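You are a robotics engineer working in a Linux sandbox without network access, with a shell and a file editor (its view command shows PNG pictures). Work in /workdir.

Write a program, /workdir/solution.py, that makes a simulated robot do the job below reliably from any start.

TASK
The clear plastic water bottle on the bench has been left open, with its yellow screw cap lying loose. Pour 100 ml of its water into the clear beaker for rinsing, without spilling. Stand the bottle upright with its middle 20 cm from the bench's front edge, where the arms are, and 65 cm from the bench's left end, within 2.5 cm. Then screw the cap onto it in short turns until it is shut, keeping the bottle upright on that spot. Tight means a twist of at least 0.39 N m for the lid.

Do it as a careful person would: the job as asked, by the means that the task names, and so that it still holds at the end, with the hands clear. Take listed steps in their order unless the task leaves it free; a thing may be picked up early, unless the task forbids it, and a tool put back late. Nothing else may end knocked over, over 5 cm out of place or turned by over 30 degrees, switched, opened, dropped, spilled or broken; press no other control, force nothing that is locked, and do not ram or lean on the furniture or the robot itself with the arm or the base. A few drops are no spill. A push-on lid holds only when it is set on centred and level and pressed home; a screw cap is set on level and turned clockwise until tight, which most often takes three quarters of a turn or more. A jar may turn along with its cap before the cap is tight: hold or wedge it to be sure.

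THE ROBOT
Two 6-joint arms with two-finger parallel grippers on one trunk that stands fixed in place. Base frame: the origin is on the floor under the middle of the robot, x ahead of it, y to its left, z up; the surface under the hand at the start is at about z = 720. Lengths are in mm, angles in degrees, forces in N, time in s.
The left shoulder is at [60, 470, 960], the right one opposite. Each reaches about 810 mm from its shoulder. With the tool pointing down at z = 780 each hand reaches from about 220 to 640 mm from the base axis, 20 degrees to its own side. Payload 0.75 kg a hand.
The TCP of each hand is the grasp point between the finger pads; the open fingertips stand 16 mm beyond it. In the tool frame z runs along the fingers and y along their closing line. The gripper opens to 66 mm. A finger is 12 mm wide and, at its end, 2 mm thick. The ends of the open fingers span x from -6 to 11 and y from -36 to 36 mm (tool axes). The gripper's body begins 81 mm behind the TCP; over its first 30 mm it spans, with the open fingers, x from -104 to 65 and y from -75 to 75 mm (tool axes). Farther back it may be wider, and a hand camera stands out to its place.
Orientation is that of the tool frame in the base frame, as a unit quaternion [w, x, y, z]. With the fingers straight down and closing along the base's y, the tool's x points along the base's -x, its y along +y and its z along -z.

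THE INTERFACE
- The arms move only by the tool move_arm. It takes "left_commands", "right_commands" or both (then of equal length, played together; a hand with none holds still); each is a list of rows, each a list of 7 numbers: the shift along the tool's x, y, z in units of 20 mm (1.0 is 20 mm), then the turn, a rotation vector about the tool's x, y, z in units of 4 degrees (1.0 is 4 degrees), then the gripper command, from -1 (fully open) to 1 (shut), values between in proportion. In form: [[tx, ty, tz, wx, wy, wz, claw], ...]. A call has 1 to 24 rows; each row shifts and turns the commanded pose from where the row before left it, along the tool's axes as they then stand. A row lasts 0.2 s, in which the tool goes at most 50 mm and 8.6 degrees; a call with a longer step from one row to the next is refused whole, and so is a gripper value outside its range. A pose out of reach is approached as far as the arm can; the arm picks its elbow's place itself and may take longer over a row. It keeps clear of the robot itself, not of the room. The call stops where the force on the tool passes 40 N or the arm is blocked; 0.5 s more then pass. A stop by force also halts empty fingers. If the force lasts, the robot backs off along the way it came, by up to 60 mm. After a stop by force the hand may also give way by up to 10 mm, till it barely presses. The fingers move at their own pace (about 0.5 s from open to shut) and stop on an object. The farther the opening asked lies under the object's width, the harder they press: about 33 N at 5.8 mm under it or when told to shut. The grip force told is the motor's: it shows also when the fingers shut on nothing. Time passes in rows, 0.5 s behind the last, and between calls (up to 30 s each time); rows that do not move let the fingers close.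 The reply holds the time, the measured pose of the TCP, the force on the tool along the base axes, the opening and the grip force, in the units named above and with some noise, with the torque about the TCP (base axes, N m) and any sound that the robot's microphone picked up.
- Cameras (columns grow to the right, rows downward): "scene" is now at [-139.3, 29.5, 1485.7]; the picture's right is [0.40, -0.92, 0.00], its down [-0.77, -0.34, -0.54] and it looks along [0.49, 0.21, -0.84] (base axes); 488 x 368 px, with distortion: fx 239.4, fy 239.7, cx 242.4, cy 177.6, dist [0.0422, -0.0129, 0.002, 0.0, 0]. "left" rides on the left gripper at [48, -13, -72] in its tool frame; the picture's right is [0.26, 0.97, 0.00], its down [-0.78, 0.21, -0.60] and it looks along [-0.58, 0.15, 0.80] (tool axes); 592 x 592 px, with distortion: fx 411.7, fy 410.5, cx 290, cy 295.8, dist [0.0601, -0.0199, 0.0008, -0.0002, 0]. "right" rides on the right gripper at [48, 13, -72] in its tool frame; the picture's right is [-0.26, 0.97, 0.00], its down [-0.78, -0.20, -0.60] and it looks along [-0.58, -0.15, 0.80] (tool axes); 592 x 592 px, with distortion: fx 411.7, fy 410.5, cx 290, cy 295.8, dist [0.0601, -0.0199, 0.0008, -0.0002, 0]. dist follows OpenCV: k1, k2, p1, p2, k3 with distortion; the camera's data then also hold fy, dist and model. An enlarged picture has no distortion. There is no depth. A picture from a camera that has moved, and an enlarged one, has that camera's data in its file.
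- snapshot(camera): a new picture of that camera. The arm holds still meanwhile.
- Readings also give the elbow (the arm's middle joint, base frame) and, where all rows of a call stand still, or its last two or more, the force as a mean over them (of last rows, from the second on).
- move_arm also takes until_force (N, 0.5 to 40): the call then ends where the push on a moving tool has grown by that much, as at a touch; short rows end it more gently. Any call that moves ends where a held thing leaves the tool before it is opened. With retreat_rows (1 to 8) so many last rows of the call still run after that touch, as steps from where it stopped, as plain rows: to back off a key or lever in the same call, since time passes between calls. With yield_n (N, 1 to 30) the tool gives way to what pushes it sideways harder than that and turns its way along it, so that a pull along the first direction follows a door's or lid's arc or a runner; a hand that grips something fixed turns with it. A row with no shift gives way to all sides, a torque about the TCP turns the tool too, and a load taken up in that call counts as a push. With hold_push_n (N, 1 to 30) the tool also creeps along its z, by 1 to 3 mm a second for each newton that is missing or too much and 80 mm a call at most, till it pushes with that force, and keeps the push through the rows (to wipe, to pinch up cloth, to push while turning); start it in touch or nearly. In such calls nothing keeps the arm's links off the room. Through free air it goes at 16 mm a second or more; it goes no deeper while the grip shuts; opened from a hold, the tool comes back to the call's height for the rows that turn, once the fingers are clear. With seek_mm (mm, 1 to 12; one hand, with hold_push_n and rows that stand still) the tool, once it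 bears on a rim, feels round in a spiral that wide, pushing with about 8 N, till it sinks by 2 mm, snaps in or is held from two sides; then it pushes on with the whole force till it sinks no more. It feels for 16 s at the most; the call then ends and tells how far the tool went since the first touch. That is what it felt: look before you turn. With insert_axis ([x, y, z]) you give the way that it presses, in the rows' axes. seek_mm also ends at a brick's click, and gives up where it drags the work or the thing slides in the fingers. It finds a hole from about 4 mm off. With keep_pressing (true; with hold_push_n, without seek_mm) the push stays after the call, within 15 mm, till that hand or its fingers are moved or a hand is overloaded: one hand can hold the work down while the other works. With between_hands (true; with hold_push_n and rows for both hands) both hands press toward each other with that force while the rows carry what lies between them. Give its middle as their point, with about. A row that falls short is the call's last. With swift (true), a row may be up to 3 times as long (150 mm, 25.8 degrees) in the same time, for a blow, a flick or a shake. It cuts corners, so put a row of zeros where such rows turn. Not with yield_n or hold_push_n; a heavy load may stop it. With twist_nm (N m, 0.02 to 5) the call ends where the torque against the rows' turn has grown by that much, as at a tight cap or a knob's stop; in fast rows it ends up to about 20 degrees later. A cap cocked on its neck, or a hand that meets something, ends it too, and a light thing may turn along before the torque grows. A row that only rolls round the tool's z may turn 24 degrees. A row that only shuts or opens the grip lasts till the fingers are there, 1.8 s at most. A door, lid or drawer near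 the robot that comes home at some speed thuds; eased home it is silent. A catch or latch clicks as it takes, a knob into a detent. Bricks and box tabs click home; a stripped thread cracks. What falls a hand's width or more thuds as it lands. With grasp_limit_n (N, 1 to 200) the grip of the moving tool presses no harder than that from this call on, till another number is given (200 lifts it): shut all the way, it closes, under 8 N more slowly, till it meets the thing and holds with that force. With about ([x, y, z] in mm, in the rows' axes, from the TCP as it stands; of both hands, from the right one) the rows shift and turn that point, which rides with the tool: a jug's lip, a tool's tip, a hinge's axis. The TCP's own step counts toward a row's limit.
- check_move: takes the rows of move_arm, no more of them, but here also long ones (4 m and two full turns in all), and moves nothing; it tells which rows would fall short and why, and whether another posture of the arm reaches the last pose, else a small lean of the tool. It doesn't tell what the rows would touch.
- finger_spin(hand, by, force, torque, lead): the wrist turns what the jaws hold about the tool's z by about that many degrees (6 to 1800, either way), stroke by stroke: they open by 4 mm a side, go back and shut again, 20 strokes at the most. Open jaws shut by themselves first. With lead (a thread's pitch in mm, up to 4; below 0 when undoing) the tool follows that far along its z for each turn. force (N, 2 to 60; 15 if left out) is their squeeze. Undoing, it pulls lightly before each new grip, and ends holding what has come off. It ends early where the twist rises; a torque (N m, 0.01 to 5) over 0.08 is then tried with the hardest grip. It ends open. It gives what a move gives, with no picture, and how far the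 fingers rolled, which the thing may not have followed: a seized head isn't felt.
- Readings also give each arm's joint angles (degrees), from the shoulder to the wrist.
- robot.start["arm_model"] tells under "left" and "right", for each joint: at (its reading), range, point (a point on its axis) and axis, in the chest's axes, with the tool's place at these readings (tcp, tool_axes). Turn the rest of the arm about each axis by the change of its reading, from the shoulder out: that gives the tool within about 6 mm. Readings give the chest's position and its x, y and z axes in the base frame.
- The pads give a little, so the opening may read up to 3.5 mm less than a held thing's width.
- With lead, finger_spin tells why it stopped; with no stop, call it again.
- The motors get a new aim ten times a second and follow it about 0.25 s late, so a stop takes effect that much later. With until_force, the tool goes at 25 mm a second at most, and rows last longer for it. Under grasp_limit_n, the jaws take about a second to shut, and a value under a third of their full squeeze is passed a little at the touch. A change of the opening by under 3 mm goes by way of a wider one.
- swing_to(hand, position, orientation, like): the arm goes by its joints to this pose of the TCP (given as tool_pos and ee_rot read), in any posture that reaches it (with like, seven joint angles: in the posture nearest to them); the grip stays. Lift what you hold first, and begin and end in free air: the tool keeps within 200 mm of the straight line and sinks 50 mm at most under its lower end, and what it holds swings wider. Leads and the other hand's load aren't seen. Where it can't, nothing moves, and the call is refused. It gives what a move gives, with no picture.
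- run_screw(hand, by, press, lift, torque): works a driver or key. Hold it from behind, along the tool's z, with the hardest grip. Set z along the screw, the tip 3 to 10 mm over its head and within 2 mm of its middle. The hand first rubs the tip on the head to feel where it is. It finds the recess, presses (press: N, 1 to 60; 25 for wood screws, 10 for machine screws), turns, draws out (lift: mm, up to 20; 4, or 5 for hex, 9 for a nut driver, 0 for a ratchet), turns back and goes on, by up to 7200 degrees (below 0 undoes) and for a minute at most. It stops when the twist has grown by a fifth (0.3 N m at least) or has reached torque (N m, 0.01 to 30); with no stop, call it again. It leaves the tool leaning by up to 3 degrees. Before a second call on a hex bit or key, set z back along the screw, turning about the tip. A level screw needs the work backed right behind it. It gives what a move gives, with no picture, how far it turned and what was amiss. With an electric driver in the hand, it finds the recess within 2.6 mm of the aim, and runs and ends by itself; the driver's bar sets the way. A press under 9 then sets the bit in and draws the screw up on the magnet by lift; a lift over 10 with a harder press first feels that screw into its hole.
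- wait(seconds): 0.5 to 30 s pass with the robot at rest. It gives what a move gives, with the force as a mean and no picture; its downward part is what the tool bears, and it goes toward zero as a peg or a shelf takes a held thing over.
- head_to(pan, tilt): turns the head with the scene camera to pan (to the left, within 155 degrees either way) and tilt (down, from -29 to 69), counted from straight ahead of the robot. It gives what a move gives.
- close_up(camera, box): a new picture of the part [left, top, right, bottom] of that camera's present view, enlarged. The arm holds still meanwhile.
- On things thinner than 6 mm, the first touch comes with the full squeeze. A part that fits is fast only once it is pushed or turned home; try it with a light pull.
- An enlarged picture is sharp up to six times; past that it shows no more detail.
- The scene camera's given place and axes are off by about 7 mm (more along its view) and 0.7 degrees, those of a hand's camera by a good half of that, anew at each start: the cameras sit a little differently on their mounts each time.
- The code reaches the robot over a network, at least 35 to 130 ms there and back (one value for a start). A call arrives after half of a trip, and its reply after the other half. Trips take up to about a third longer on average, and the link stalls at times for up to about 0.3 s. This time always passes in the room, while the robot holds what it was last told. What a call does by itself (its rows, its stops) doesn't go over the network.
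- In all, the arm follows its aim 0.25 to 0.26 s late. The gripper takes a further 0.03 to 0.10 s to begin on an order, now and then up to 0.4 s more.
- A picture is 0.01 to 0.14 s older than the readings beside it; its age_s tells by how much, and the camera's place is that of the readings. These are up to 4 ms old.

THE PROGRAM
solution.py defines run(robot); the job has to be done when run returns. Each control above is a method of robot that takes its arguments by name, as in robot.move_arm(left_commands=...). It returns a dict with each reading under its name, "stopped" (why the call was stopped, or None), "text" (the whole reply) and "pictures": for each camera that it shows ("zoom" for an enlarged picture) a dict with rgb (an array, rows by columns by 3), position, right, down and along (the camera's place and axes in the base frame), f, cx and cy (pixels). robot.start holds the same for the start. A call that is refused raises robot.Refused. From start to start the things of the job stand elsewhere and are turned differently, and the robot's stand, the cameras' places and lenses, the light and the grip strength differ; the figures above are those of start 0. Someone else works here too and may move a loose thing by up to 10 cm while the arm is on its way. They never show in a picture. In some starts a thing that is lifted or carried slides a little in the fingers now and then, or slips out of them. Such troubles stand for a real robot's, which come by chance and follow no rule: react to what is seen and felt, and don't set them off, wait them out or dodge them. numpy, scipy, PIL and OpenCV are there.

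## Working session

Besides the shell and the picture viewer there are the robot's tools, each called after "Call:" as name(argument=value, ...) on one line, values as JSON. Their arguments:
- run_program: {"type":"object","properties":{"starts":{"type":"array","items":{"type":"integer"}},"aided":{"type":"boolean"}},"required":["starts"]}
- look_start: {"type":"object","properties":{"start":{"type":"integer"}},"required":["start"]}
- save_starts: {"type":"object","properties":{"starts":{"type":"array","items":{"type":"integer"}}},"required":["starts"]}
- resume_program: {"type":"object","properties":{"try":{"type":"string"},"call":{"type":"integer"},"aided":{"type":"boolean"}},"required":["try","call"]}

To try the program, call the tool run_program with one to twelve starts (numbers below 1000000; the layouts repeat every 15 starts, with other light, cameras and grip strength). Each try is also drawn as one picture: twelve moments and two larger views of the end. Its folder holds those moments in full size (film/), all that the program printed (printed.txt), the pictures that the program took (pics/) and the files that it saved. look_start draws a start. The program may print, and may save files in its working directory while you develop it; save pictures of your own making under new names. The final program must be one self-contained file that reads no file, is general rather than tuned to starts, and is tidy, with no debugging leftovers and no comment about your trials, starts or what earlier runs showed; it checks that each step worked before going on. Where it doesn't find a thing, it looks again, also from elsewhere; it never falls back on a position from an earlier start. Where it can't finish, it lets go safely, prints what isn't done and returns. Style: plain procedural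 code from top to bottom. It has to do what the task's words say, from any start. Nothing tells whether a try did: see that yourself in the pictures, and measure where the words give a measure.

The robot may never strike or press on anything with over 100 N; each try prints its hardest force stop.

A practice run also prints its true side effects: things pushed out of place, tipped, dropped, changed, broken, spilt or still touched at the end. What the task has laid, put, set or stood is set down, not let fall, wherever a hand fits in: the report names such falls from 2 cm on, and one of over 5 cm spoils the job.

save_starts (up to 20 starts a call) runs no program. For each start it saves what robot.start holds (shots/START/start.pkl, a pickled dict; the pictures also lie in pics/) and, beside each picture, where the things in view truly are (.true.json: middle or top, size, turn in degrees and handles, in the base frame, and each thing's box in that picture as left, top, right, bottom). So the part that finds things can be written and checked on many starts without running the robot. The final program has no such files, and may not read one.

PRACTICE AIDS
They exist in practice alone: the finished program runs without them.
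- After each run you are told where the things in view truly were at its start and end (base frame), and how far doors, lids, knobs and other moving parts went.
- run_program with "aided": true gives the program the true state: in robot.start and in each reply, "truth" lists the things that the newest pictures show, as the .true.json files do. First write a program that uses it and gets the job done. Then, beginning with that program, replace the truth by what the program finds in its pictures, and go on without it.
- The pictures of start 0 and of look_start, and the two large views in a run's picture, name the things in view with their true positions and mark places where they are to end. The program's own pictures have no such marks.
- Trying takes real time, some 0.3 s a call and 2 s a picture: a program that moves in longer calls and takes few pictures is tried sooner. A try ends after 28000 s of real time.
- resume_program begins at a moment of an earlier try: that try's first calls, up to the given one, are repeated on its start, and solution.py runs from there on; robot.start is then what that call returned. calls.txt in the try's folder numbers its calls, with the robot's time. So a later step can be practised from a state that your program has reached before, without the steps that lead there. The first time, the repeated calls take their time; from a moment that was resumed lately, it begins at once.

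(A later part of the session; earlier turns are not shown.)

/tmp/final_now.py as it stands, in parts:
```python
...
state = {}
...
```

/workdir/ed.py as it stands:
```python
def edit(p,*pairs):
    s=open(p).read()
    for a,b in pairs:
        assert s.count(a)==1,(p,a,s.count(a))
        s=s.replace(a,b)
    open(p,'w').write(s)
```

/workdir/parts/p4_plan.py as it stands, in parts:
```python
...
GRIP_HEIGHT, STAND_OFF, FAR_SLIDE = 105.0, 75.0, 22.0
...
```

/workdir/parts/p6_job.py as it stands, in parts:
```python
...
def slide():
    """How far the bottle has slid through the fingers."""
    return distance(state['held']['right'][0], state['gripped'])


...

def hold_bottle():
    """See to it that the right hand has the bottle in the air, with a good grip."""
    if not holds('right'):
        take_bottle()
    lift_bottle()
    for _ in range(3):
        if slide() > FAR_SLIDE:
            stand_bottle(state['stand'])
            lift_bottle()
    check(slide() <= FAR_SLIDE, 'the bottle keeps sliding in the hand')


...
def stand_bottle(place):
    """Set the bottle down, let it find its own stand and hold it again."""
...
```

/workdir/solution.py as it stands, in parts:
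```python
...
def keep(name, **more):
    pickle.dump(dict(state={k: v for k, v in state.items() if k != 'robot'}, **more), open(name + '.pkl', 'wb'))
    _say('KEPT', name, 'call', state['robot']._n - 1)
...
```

```bash
cd /workdir && sed -n 420,790p /tmp/final_now.py
```

```text
        rgb = view['rgb'].astype(np.float32)
        grey = rgb.mean(axis=2)
        plain = (np.ptp(rgb, axis=2) < 0.25 * grey) & (grey > 45) & (grey < 240)
        white = np.percentile(rgb[plain], 70, axis=0) if plain.mean() > 0.03 else np.full(3, 160.0)
        view['balanced'] = rgb / white.astype(np.float32)
    return view['balanced']


def yellowness(view):
    red, green, blue = cv2.split(cv2.GaussianBlur(balanced(view), (0, 0), 0.6))
    return np.clip((np.minimum(red, 1.3 * green) - blue - 2 * np.maximum(green - red, 0)) / (red + 0.2), 0, 1)


def greenness(view):
    red, green, blue = cv2.split(cv2.GaussianBlur(balanced(view), (0, 0), 0.8))
    return np.clip((green - np.maximum(red, blue)) / (green + 0.05) / 0.2, 0, 1)


def dark_lines(view, width):
    """How much darker than their surroundings the features are that are less than width pixels wide."""
    grey = cv2.GaussianBlur(balanced(view).mean(axis=2), (0, 0), 0.6)
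    size = 2 * int(width / 2) + 3
    around = cv2.morphologyEx(grey, cv2.MORPH_CLOSE, cv2.getStructuringElement(cv2.MORPH_ELLIPSE, (size, size)))
    return 1 - grey / np.maximum(around, 0.25) - np.maximum(0.25 - around, 0) * 4


def sample(view, image, points, outside=0.0):
    """The image's values at a grid of points (rows by columns by 3)."""
    return cv2.remap(image, project(view, points).astype(np.float32), None, cv2.INTER_LINEAR, borderValue=(outside,) * 3)


def level_grid(centre, half, step, z):
    """Points of a level square; x grows along the rows and y along the columns."""
    ticks = np.arange(-round(half / step), round(half / step) + 1) * step
    return np.stack(np.broadcast_arrays(centre[0] + ticks[:, None], centre[1] + ticks[None, :], z), axis=-1)


def circle_kernel(radius, step):
    ticks = np.arange(-int(radius / step) - 3, int(radius / step) + 4)
    kernel = np.exp(-0.5 * (np.hypot(ticks[:, None], ticks[None, :]) - radius / step) ** 2)
    return kernel / kernel.sum()


def pattern_scores(view, thing, centre, half, step, lift=0.0):
    """How well the circles of a thing fit the picture, for each place of a level square."""
    if 'beaker' in thing:
        image = np.clip(dark_lines(view, 6 * view['K'][0, 0] / distance(at(centre, BENCH_Z + 50), view['p'])) / 0.3, 0, 1)
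    else:
        image = np.clip((yellowness(view) - 0.08) / 0.25, 0, 1)
    border = round(45 / step)
    scores = 0
    for height, circles in PATTERNS[thing]:
        top = sample(view, image, level_grid(centre, (round(half / step) + border) * step, step, BENCH_Z + height + lift))
        for radius, weight in circles:
            scores = scores + weight * cv2.filter2D(top, -1, circle_kernel(radius, step))[border:-border, border:-border]
    return scores


def locate(views, thing, centre, half, step, lift=0.0):
    """The place (x, y) where a thing fits the pictures best, and the score there."""
    scores = sum(np.maximum(pattern_scores(view, thing, centre, half, step, lift), 0) for view in views)
    best = np.unravel_index(np.argmax(scores), scores.shape)
    return level_grid(centre, half, step, 0)[best][:2], float(scores[best])


def edge_steps(view, origin, yaw, offsets, length):
    """How much of a line on the bench is a sharp step in brightness, for lines shifted from the origin toward yaw."""
    along = np.arange(-length / 2, length / 2, 2.0)
    points = at(origin, BENCH_Z) + offsets[:, None, None] * heading(yaw) + along[None, :, None] * heading(yaw + 90)
    grey = np.log(sample(view, balanced(view).mean(axis=2), points, outside=np.nan) + 0.1)
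    grey = cv2.blur(grey, (5, 1))
    near = np.abs(np.roll(grey, 3, axis=0) - np.roll(grey, -3, axis=0))
    far = np.abs(np.roll(grey, 8, axis=0) - np.roll(grey, -8, axis=0))
    steps = np.nan_to_num(np.clip((2 * near - far) / 0.2, 0, 1)).mean(axis=1)
    steps[:8] = steps[-8:] = 0
    return steps


def bench_edge(views, origin, yaw, reach, length):
    """The first long edge that all views agree on, from the origin toward yaw: its outward normal and distance."""
    offsets, yaws = np.arange(0.0, reach), yaw + np.arange(-6, 6.1, 0.25)
    steps = np.array([np.min([cv2.dilate(edge_steps(view, origin, a, offsets, length), np.ones((3, 1)))[:, 0]
                              for view in views], axis=0) for a in yaws])
    found = np.flatnonzero(steps.max(axis=0) > 0.45)
    if len(found) == 0:
        return None
    window = cv2.GaussianBlur(steps, (0, 0), 1.5)[:, found[0]:found[0] + 10]
    turn, offset = np.unravel_index(np.argmax(window), window.shape)
    normal = heading(yaws[turn])[:2]
    return normal, normal @ origin + offsets[found[0] + offset]


def water_level(view, beaker):
    """The height of calm water in the beaker, from the edge of its bluish surface, and how clear that edge is."""
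    red, _, blue = cv2.split(cv2.GaussianBlur(view['rgb'].astype(np.float32), (0, 0), 1.0))
    tint = np.log((blue + 5) / (red + 5))
    heights = np.arange(BEAKER_FLOOR, 70, 0.1)
    centres, outward = at(beaker, BENCH_Z) + heights[:, None, None] * Z, np.array([heading(a) for a in range(0, 360, 2)])
    inside, outside = (sample(view, tint, centres + radius * outward) for radius in (BEAKER_BORE - 0.6, BEAKER_BORE + 1.0))
    edge = cv2.GaussianBlur(np.clip((inside - outside) / 0.06, -1, 1).mean(axis=1)[:, None], (0, 0), 3)[:, 0]
    return heights[np.argmax(edge)], edge.max()


def arc(view, image, centres, ups, radius, first, last):
    """The image's values along an arc round each centre; the angles count from the side that faces the camera."""
    sides = unit(np.cross(ups, view['p'] - centres))[:, None]
    fronts, angles = np.cross(sides, ups[:, None]), np.radians(np.linspace(first, last, 25))[:, None]
    return sample(view, image, centres[:, None] + radius * (np.cos(angles) * fronts + np.sin(angles) * sides), outside=np.nan)


def hollow(view, place):
    """Whether the cap that lies at this place shows its dark inside."""
    red, top = cv2.GaussianBlur(balanced(view)[..., 0], (0, 0), 1.0), at(place, BENCH_Z + CAP_HEIGHT)
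    *inner, edge = (arc(view, red, top[None], Z[None], radius, -180, 180)[0] for radius in (8, 9, 10, 11, 12, CAP_RADIUS - 2))
    return np.percentile(np.min(inner, axis=0) / edge, 25) < 0.52


def bottle_scores(view, blur, rings, ups):
    """How well the green edges of the label and the yellow ring fit the picture, for bottles with these rings and axes."""
    green, yellow = (cv2.GaussianBlur(image, (0, 0), blur) for image in (greenness(view), np.clip((yellowness(view) - 0.05) / 0.15, 0, 1)))

    def label(height):
        return arc(view, green, rings + (height - RING_HEIGHT) * ups, ups, BOTTLE_RADIUS, -55, 55)

    line = label(LABEL_LINE) - (label(LABEL_LINE - 2.5) + label(LABEL_LINE + 2.5)) / 2
    edge = label(LABEL_BOTTOM + 0.7) - label(LABEL_BOTTOM - 0.7)
    bare = (80, 280) if state['cap on'] else (-173, 173)
    ring = arc(view, yellow, rings, ups, RING_RADIUS, -173, 173) - arc(view, yellow, rings, ups, RING_RADIUS + 5, *bare)
    return (np.nan_to_num(line) + 0.5 * np.nan_to_num(edge) + np.nan_to_num(ring)).mean(axis=1)


def fit_bottle(view, pose, freedoms):
    """Fit the bottle's pose (ring, up) to the picture; each freedom is the largest shift and turn about the origin that is tried."""
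    ticks = np.stack(np.meshgrid(*[np.linspace(-1, 1, 17)] * len(freedoms)), axis=-1).reshape(-1, len(freedoms))
    for share, blur in ((1, 5), (0.25, 2), (0.08, 1)):
        changes = share * ticks @ freedoms
        turns = Rotation.from_rotvec(changes[:, 3:], degrees=True)
        rings, ups = turns.apply(pose[0]) + changes[:, :3], turns.apply(pose[1])
        scores = bottle_scores(view, blur, rings, ups)
        pose = rings[np.argmax(scores)], ups[np.argmax(scores)]
    return pose, scores.max()


def fit_outline(view, outline, pose, freedoms):
    """Fit a yellow thing's pose (middle, up) to its edges, by these of the three shifts and three turns; gives the share that fits."""
    red, green, blue = cv2.split(cv2.GaussianBlur(balanced(view), (0, 0), 0.7))
    yellow = np.minimum(red, 1.3 * green) - blue
    heights, radii, angles = np.array([(height, radius, angle) for height, radius, first, last in outline
                                       for angle in np.radians(np.linspace(first, last, 31))]).T[:, :, None]

    def moved(amounts):
        change = amounts @ np.eye(6)[freedoms]
        return pose[0] + change[:3], rot(change[3:]) @ pose[1]

    def misses(amounts):
        middle, up = moved(amounts)
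        centres = middle + heights * up - view['p']
        return np.linalg.norm(edges * (centres @ up / (edges @ up))[:, None] - centres, axis=1) - radii[:, 0]

    for reach in (7, 3, 1.5, 0.8):
        side = unit(np.cross(pose[1], view['p'] - pose[0]))
        spokes = np.cos(angles) * np.cross(side, pose[1]) + np.sin(angles) * side
        points = (pose[0] + heights * pose[1])[:, None] + (radii + np.arange(-reach, reach, 0.05))[:, :, None] * spokes[:, None]
        profile = sample(view, yellow, points, outside=np.nan)
        falls = np.nan_to_num(profile[:, :-10] - profile[:, 10:])
        edges = points[np.arange(len(points)), falls.argmax(axis=1) + 5] - view['p']
        fit = least_squares(misses, np.zeros(len(freedoms)), loss='cauchy', f_scale=0.15 * reach)
        pose = moved(fit.x)
    return pose, np.mean((np.abs(fit.fun) < 0.4) & (falls.max(axis=1) > 0.04))


# ---------------------------------------------------------------- choosing poses

HAND_POINTS = np.array([(x, y, z) for x in np.linspace(-104, 65, 7) for y in np.linspace(-75, 75, 7) for z in (-81, -111)]
                       + [(x, y, -50) for x in (30, 65) for y in (-30, 0, 30)]
                       + [(x, y, z) for x in (-45, 0, 45) for y in (-45, 0, 45) for z in (-160, -200, -235)]
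                       + [(2, s * (38 - z / 4), z) for s in (-1, 1) for z in (16, -10, -35, -60)], float)
# The right hand takes the bottle from the side, and the left hand the cap from above.
POSTURE = {'right': np.array([45.0, 30, 100, 0, -50, 0]), 'left': np.array([50.0, 30, 70, 0, 60, 0])}
GRIP_HEIGHT, STAND_OFF, FAR_SLIDE = 105.0, 75.0, 22.0
HIGH_Z, CARRY_Z, POUR_Z, POUR_PITCH = 1030.0, 1000.0, 864.0, 15.0
ASIDE, ASIDE_YAW = (430.0, -260.0), 40.0
CAP_PITCH, CAP_IN_HAND = 70, np.array([2.0, 0.0, 12.0])


def clearance(p, R):
    """The least gap between a hand at (p, R) and the robot's platform or the beaker."""
    points = p + HAND_POINTS @ R.T
    platform = points[:, [0, 2]] - [PLATFORM_FRONT, PLATFORM_TOP]
    beaker = np.c_[np.linalg.norm(points[:, :2] - state['beaker'], axis=1) - BEAKER_RADIUS - 5, points[:, 2] - BENCH_Z - BEAKER_HEIGHT]
    return np.linalg.norm(np.maximum(np.r_[platform, beaker], 0), axis=1).min()


def fitness(hand, poses):
    """At least 0 where these poses, one after the other, are in reach and clear; 1 where there is ample room."""
    worst, q = 1.0, POSTURE[hand]
    for p, R in poses:
        q = motor_angles(hand, p, R, q)
        worst = min(worst, joint_margin(q) / 15, (abs(q[4]) - 6) / 20, (clearance(p, R) - 8) / 30)
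    return worst


def best_yaw(hand, poses_at, liked, reach):
    """The fitness and the yaw, within reach of the liked one, at which the poses suit the arm best."""
    options = [(fitness(hand, poses_at(liked + turn)), turn) for turn in range(-reach, reach + 1, 5)]
    fit, turn = max(options, key=lambda option: option[0] - abs(option[1]) / 300)
    return fit, liked + turn


def side_grip_poses(place, yaw, pitch):
    """Poses on the way to a bottle at this place: high before it, before it, round it, and lifting it."""
    R, grip = pointing(yaw, pitch), at(place, BENCH_Z + GRIP_HEIGHT)
    before = grip - STAND_OFF * heading(yaw)
    return [(at(before, HIGH_Z), R), (before, R), (grip, R), (at(grip, CARRY_Z), R)]


def best_side_grip(place, pitch):
    return best_yaw('right', lambda yaw: side_grip_poses(place, yaw, pitch), 55, 65)


def held_mark(hand):
    """Where the mark of the thing in the hand is: the bottle's neck ring or the cap's middle."""
    p, R = tool(hand)
    return p + R @ state['held'][hand][0]


def held_pose(hand, point, R):
    """The pose, as near to R as may be, in which the thing in the hand is upright and its mark is at the point."""
    mark, up = state['held'][hand]
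    R = rot(np.degrees(np.cross(R @ up, Z))) @ R
    return point - R @ mark, R


def bottle_pose(place, lift, yaw):
    """The right hand's pose with the bottle upright, lift above this place."""
    return held_pose('right', at(place, BENCH_Z + RING_HEIGHT + lift), pointing(yaw, state['pitch']))


def cap_grip():
    """How the cap is to sit in the left hand: its middle and its axis. For a far spot the hand leans, to keep the elbow bent."""
    for pitch in range(CAP_PITCH, 57, -2):
        R = pointing(outward(state['spot']), pitch)
        if motor_angles('left', at(state['spot'], BENCH_Z + BOTTLE_HEIGHT) - R @ CAP_IN_HAND, R, POSTURE['left'])[2] > 58:
            break
    return CAP_IN_HAND + (CAP_PITCH - pitch) / 8 * Z, R.T @ Z


def cap_pose(centre, yaw):
    """The left hand's pose with the cap level and its middle at centre."""
    return held_pose('left', centre, pointing(yaw, CAP_PITCH))


def pour_pose(yaw, roll):
    """The right hand's pose with the bottle rolled to its left; once it lies level, its lip is over the beaker."""
    ring, up = state['held']['right']
    lip = pointing(yaw, POUR_PITCH, -96) @ (ring + (BOTTLE_HEIGHT - RING_HEIGHT + 8) * up)
    return at(state['beaker'] - lip[:2], np.interp(roll, [0, 65], [CARRY_Z, POUR_Z])), pointing(yaw, POUR_PITCH, -roll)


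def best_pour():
    return best_yaw('right', lambda yaw: [pour_pose(yaw, roll) for roll in (0, 35, 65, 98)], 25, 60)


def outward(place):
    """The yaw from the left shoulder to this place."""
    return bearing(place - shoulder('left')[:2])


def watch_pose(point, azimuth, away, elevation):
    """The left hand's pose with its camera so far away from the point, toward azimuth, and looking at it."""
    R = pointing(azimuth + 180, elevation + (10 if holds('left') else 30))
    return point + away * pointing(azimuth, -elevation)[:, 2] - R @ LEFT_CAMERA, R


# ---------------------------------------------------------------- looking round

PARKED = np.array([-6.0, -24, 112, 0, 82, 0])
SURVEY = np.array([[26, -4, 100, 0, 77, -14], [31, 22, 62, -7, 89, -51], [45, 14, 88, -35, 75, -31], [66, 39, 46, -33, 105, -1],
                   [63, 38, 45, -11, 89, 39], [46, 31, 61, 9, 67, 49], [46, 33, 49, -8, 97, 13], [28, 29, 66, 36, 72, 15],
                   [34, 2, 104, 20, 52, 27]], float)
LOOK_BACK = np.array([[39.0, 14, 81, 0, 85, -114], [49, 14, 81, 0, 85, -124]])
LOOK_LEFT = np.array([-30.0, -10, 103, 0, 92, 0])
WORK_AREA = np.array([450.0, 0.0, 760.0])


def travel(hand, q):
    """Go to the posture q with all joints turning evenly."""
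    start = commanded(hand)
    parts = int(np.abs(q - start).max() / 15) + 1
    check(drive(hand, np.linspace(start, q, parts + 1)[1:], step=45, turn=8), f'the {hand} arm was stopped on its way')


def pictures_from(hand, postures):
    """Pictures of the hand's camera from these postures; the arm ends parked."""
    views = []
    for q in postures:
        travel(hand, q)
        views.append(snapshot(hand))
    travel(hand, PARKED)
    return views


def find_spot(back, left_end):
    """The bottle's spot, from the bench's front edge and left end; an edge that does not show is looked at from elsewhere."""
    to_front, to_end = ((330, 0), 180, 230, 300), ((400, 480), 90, 350, 240)
    front = bench_edge(back, *to_front) or bench_edge([pictures_from(hand, LOOK_BACK[1:])[0] for hand in SIDE], *to_front)
    end = bench_edge([left_end], *to_end) or bench_edge(pictures_from('left', [LOOK_LEFT]), *to_end)
    check(front and end, 'the edges of the bench were not found')
    return np.linalg.solve([front[0], end[0]], [front[1] - FROM_FRONT, end[1] - FROM_LEFT_END])


def bench_lift(overview, views):
    """How much higher than BENCH_Z the bench lies, going by the heights at which the views agree on bottle and beaker."""
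    lifts, scores = np.arange(-6.0, 7.0), 0
    for thing in ('bottle', 'beaker'):
        place = locate([overview], thing, WORK_AREA, 330, 1.5)[0]
        showing = [view for view in views if np.abs(project(view, at(place, 800)) - view['K'][:2, 2]).max() < 250]
        scores = scores + np.array([locate([overview, *showing], thing, place, 9, 0.7, lift)[1] for lift in lifts])
    return np.average(lifts, weights=np.maximum(scores - 0.96 * scores.max(), 0))


def survey():
    """Calibrate arms and cameras on pictures from all round, and find the bottle's spot from the bench's edges."""
    call('head_to', pan=0, tilt=48)
    for hand in SIDE:
        travel(hand, PARKED)
    wide = state['wide'] = snapshot('scene')
    overview, left_end = look_at('scene', WORK_AREA, 380, wide), look_at('scene', [400, 660, 720], 250, wide)
    far = [look_at('scene', [620, y, 760], 230, wide) for y in (200, -220)]
    left, right = (pictures_from(hand, [*SURVEY, LOOK_BACK[0]]) for hand in SIDE)
    round_about, back = left[:-1] + right[:-1], [left[-1], right[-1]]
    fit_calibration([wide, overview, left_end, *far, *round_about, *back])
    state['spot'] = find_spot(back, left_end)
    lift = bench_lift(overview, round_about)
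    for hand in SIDE:
        state['errors'][hand][-1] -= lift


def find(thing):
    """Where a thing is now: seen from the head, else from several places of the left hand."""
    place = locate([look_at('scene', WORK_AREA, 380, state['wide'])], thing, WORK_AREA, 330, 1.5)[0]
    place, score = locate([look_at('scene', at(place, BENCH_Z + PATTERNS[thing][0][0]), 150, state['wide'])], thing, place, 9, 1.0)
    if score < SURE[thing]:
        for q in (PARKED, *SURVEY[[0, 1, 6, 7, 8]]):
            travel('left', q)
            place, score = locate([snapshot('left')], thing, WORK_AREA, 330, 1.5)
            if score >= SURE[thing]:
                break
        travel('left', PARKED)
    check(score >= SURE[thing], f'the {thing} was not found')
    return place


def confirm(view, thing, place, leeway):
    """The exact place of a thing that should be within leeway of this one."""
    found, score = locate([view], thing, place, leeway + 6, 0.3)
    check(score > 0.7 * SURE[thing] and distance(found, place) < leeway, f'the {thing} is no longer where it was')
    return found


# ---------------------------------------------------------------- the bottle

def bottle_name():
    return 'shut bottle' if state['cap on'] else 'bottle'


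def beaker_name():
    return 'filled beaker' if state['ml'] else 'beaker'


def watch(point, azimuth, away, elevation):
```

```bash
cd /workdir && cp -r parts parts_033 && python3 - <<'E'
from ed import edit
edit('parts/p4_plan.py', ("GRIP_HEIGHT, STAND_OFF, FAR_SLIDE = 105.0, 75.0, 22.0", "GRIP_HEIGHT, STAND_OFF, SMALL_SLIDE, FAR_SLIDE = 105.0, 75.0, 14.0, 22.0"))
edit('parts/p6_job.py', ("""    for _ in range(3):
        if slide() > FAR_SLIDE:
            stand_bottle(state['stand'])""", """    for _ in range(3):
        if slide() > SMALL_SLIDE:
            stand_bottle(state['stand'])"""))
E
ls runs | tail -12; grep -h -n "TROUBLE\|follow\|bottle in hand" runs/033*142*/notes.txt | head -60
```

```text
032_start140
032_start141
032_start142
032_start143
033_start113
033_start114
033_start115
033_start142
033_start144
033_start145
033_start146
033_start147
13: 164.9 bottle in hand [-92.66   0.5  -15.74] [-0.98  0.   -0.17] 58.60 32.30
14: 170.9 follow [  2.99   0.   -11.95] -3.83 1.02 57.00
19: 183.1 follow [ 3.    0.   -7.38] -2.40 0.86 56.00
24: 200.7 follow [ 4.64 -0.09  4.74] 4.20 0.79 55.30
29: 219.0 follow [-0.4   0.   -6.38] -4.06 0.79 55.30
30: 219.0 TROUBLE the bottle has slid far in the hand
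31: 233.2 follow [ 0.1  -0.    2.29] 1.42 0.77 55.50
32: 239.4 follow [-0.65 -0.   -1.98] -1.39 0.79 55.40
34: 243.9 follow [0.04 0.   1.14] 0.70 0.80 55.40
39: 257.3 follow [ 0.84 -0.    3.55] 2.36 0.77 55.40
44: 275.2 follow [-0.27 -0.   -0.79] -0.44 0.79 55.40
48: 287.5 follow [ 0.03 -0.    1.27] 0.80 0.80 55.40
52: 299.4 follow [ 0.2  0.  -5.4] -3.36 0.81 55.40
53: 299.4 TROUBLE the bottle has slid far in the hand
54: 314.9 follow [ 4.67 -0.   -5.23] -4.20 0.89 55.20
55: 322.6 follow [ 2.36 -0.   -4.08] -1.85 0.87 55.20
57: 327.4 follow [-1.65  0.    0.71] -0.11 0.87 55.20
59: 333.8 follow [ 1.24 -0.    4.32] 3.30 0.87 55.20
60: 341.3 follow [ 0.18  0.   -2.98] -1.95 0.89 55.20
65: 387.0 bottle in hand [-94.28   0.43 -15.16] [-0.98  0.   -0.17] 58.50 32.80
66: 392.8 follow [19.33  0.    5.71] -1.15 1.60 58.60
71: 404.1 follow [ 4.05 -0.   -1.74] -3.72 1.70 58.70
76: 418.8 follow [ 0.04  0.   -0.13] -0.20 1.72 58.70
77: 418.8 TROUBLE the bottle has slid far in the hand
78: 432.9 follow [ 0.49 -0.    0.11] 0.54 1.71 58.70
79: 439.2 follow [ 0.04 -0.   -0.37] 0.02 1.65 58.70
81: 442.6 follow [-0.    0.    0.26] 0.01 1.68 58.70
83: 448.1 follow [ 2.39  0.   -1.91] -2.37 1.65 58.70
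84: 454.4 follow [ 0.7   0.   -1.25] 0.21 1.71 58.70
89: 495.4 bottle in hand [-92.77   0.79 -14.92] [-0.99  0.   -0.17] 58.60 32.30
90: 501.5 follow [ 0.05  0.   -0.32] -0.20 1.38 58.60
95: 513.1 follow [ 3.61 -0.   -1.51] -1.27 1.25 58.60
100: 529.4 follow [ 2.4   0.   -5.24] -3.32 1.19 58.60
105: 546.6 follow [0.   0.   0.12] 0.00 1.18 58.60
109: 557.5 follow [-0.17  0.   -0.4 ] -0.19 1.21 58.60
113: 568.5 follow [ 0.03  0.   -0.01] -0.09 1.20 58.60
117: 579.6 follow [0.15 0.   0.36] 0.32 1.19 58.60
121: 590.6 follow [0.   0.   0.12] 0.00 1.20 58.60
125: 601.6 follow [0. 0. 0.] 0.00 1.23 58.60
129: 612.8 follow [-0.    0.    0.14] 0.01 1.24 58.60
133: 623.8 follow [-0.    0.    0.02] 0.01 1.25 58.60
137: 634.9 follow [-0.16  0.   -0.44] -0.20 1.24 58.60
141: 645.9 follow [0.19 0.   0.45] 0.22 1.23 58.30
145: 656.5 follow [-0.2   0.   -0.17] -0.10 1.24 58.20
149: 667.0 follow [ 0.04  0.   -0.15] -0.10 1.24 58.20
153: 684.4 follow [0.07 0.   0.9 ] 0.52 1.25 58.20
155: 694.2 follow [ 0.    0.   -0.14] 0.00 1.26 58.20
156: 699.5 follow [5.18 0.   1.28] -0.40 1.06 58.20
171: 752.4 follow [ 1.44  0.   -1.35] -0.01 1.08 58.20
172: 758.8 follow [-1.35 -0.    0.29] -0.41 1.08 58.20
175: 778.1 bottle in hand [-91.73  -0.02 -17.25] [-0.98 -0.   -0.17] 58.20 31.50
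```

```bash
cd /workdir && python3 - <<'E'
import glob,re,numpy as np
for d in sorted(glob.glob('runs/029*')+glob.glob('runs/032*')+glob.glob('runs/033*')):
    try: L=open(d+'/notes.txt').read().splitlines()
    except Exception as e: continue
    out=[];cum=None;first=False
    for l in L:
        if 'bottle in hand' in l: cum=np.zeros(3);first=True;out.append('|')
        elif ' follow [' in l and cum is not None:
            v=np.array([float(x) for x in re.search(r'\[(.*?)\]',l).group(1).split()]);cum=cum+v
            if first: out.append('F%.0f'%np.linalg.norm(cum));first=False;last=np.linalg.norm(cum)
            elif abs(np.linalg.norm(cum)-last)>4: last=np.linalg.norm(cum);out.append('%.0f'%last)
        elif 'TROUBLE' in l: out.append('T')
    print(d[5:],' '.join(out))
E
```

```text
029_start105 | F5 17 |
029_start106 | F0 |
029_start107 | F0 |
029_start108 | F45 | F20 | F0 |
029_start109 | F1 |
029_start110 | F0 |
029_start111 | F3 12 |
029_start112 | F1 6 | |
029_start113 | F3 13 19 |
029_start114 | F82 90 | F2 | F4 10 14 |
029_start115 | F28 | F2 7 | |
029_start116 | F2 |
032_start132 | F0 |
032_start133 | F4 | | |
032_start134 | F1 |
032_start135 | F1 |
032_start136 | F3 12 20 25 |
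032_start137 | F33 | F4 10 14 |
032_start138 | F1 14 10 |
032_start139 | F4 |
032_start140 | F1 |
032_start141 | T | F3 |
032_start142 | F7 11 17 | T F3 11 | T F1 5 | T T F0 T T T 11 |
032_start143 | F2 14 5 14 8 14 | F1 |
033_start113 | F2 12 19 |
033_start114 | F3 8 |
033_start115 | F3 7 13 9 14 8 14 21 | |
033_start142 | F12 20 T T 30 35 30 | F20 T 24 | F0 9 14 |
033_start144 | F2 |
033_start145 | F28 | F1 6 | F2 13 | |
033_start146 | F0 4 |
033_start147 | F3 |
```

```bash
cd /workdir && python3 - <<'E'
from ed import edit
edit('parts/p4_plan.py', ("105.0, 75.0, 14.0, 22.0", "105.0, 75.0, 10.0, 22.0"))
edit('parts/p6_job.py', ("""        if slide() > SMALL_SLIDE:
            stand_bottle(state['stand'])""", """        if slide() > allowed:
            stand_bottle(state['stand'])"""),
 ('''def hold_bottle():
    """See to it that the right hand has the bottle in the air, with a good grip."""''', '''def hold_bottle(allowed=FAR_SLIDE):
    """See to it that the right hand has the bottle in the air; where it has slid more than allowed, grip it anew."""'''),
 ("""    hold_bottle()
    keep('taken')""", """    hold_bottle(SMALL_SLIDE)
    keep('taken')"""))
E
python3 final.py solution.py && python3 -m py_compile solution.py && cp solution.py final_034.py && sed -n 790,1377p solution.py | grep -n -i "start \|trial\|run \|debug\|DEV\|print\|open(" ; grep -n "open(\|pickle\|import\|truth" solution.py
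```

```text
1377 lines, longest 150
493:        state['turned'] += start - left_yaw()
564:            print(f'{step.__name__}: {trouble}')
586:        print('Not done:', '; '.join(words for _, words in job))
588:        print(f"Poured {state['ml']:.0f} ml; the bottle stands shut on its spot.")
2:import cv2
3:import numpy as np
4:from scipy.optimize import least_squares
5:from scipy.spatial.transform import Rotation
```

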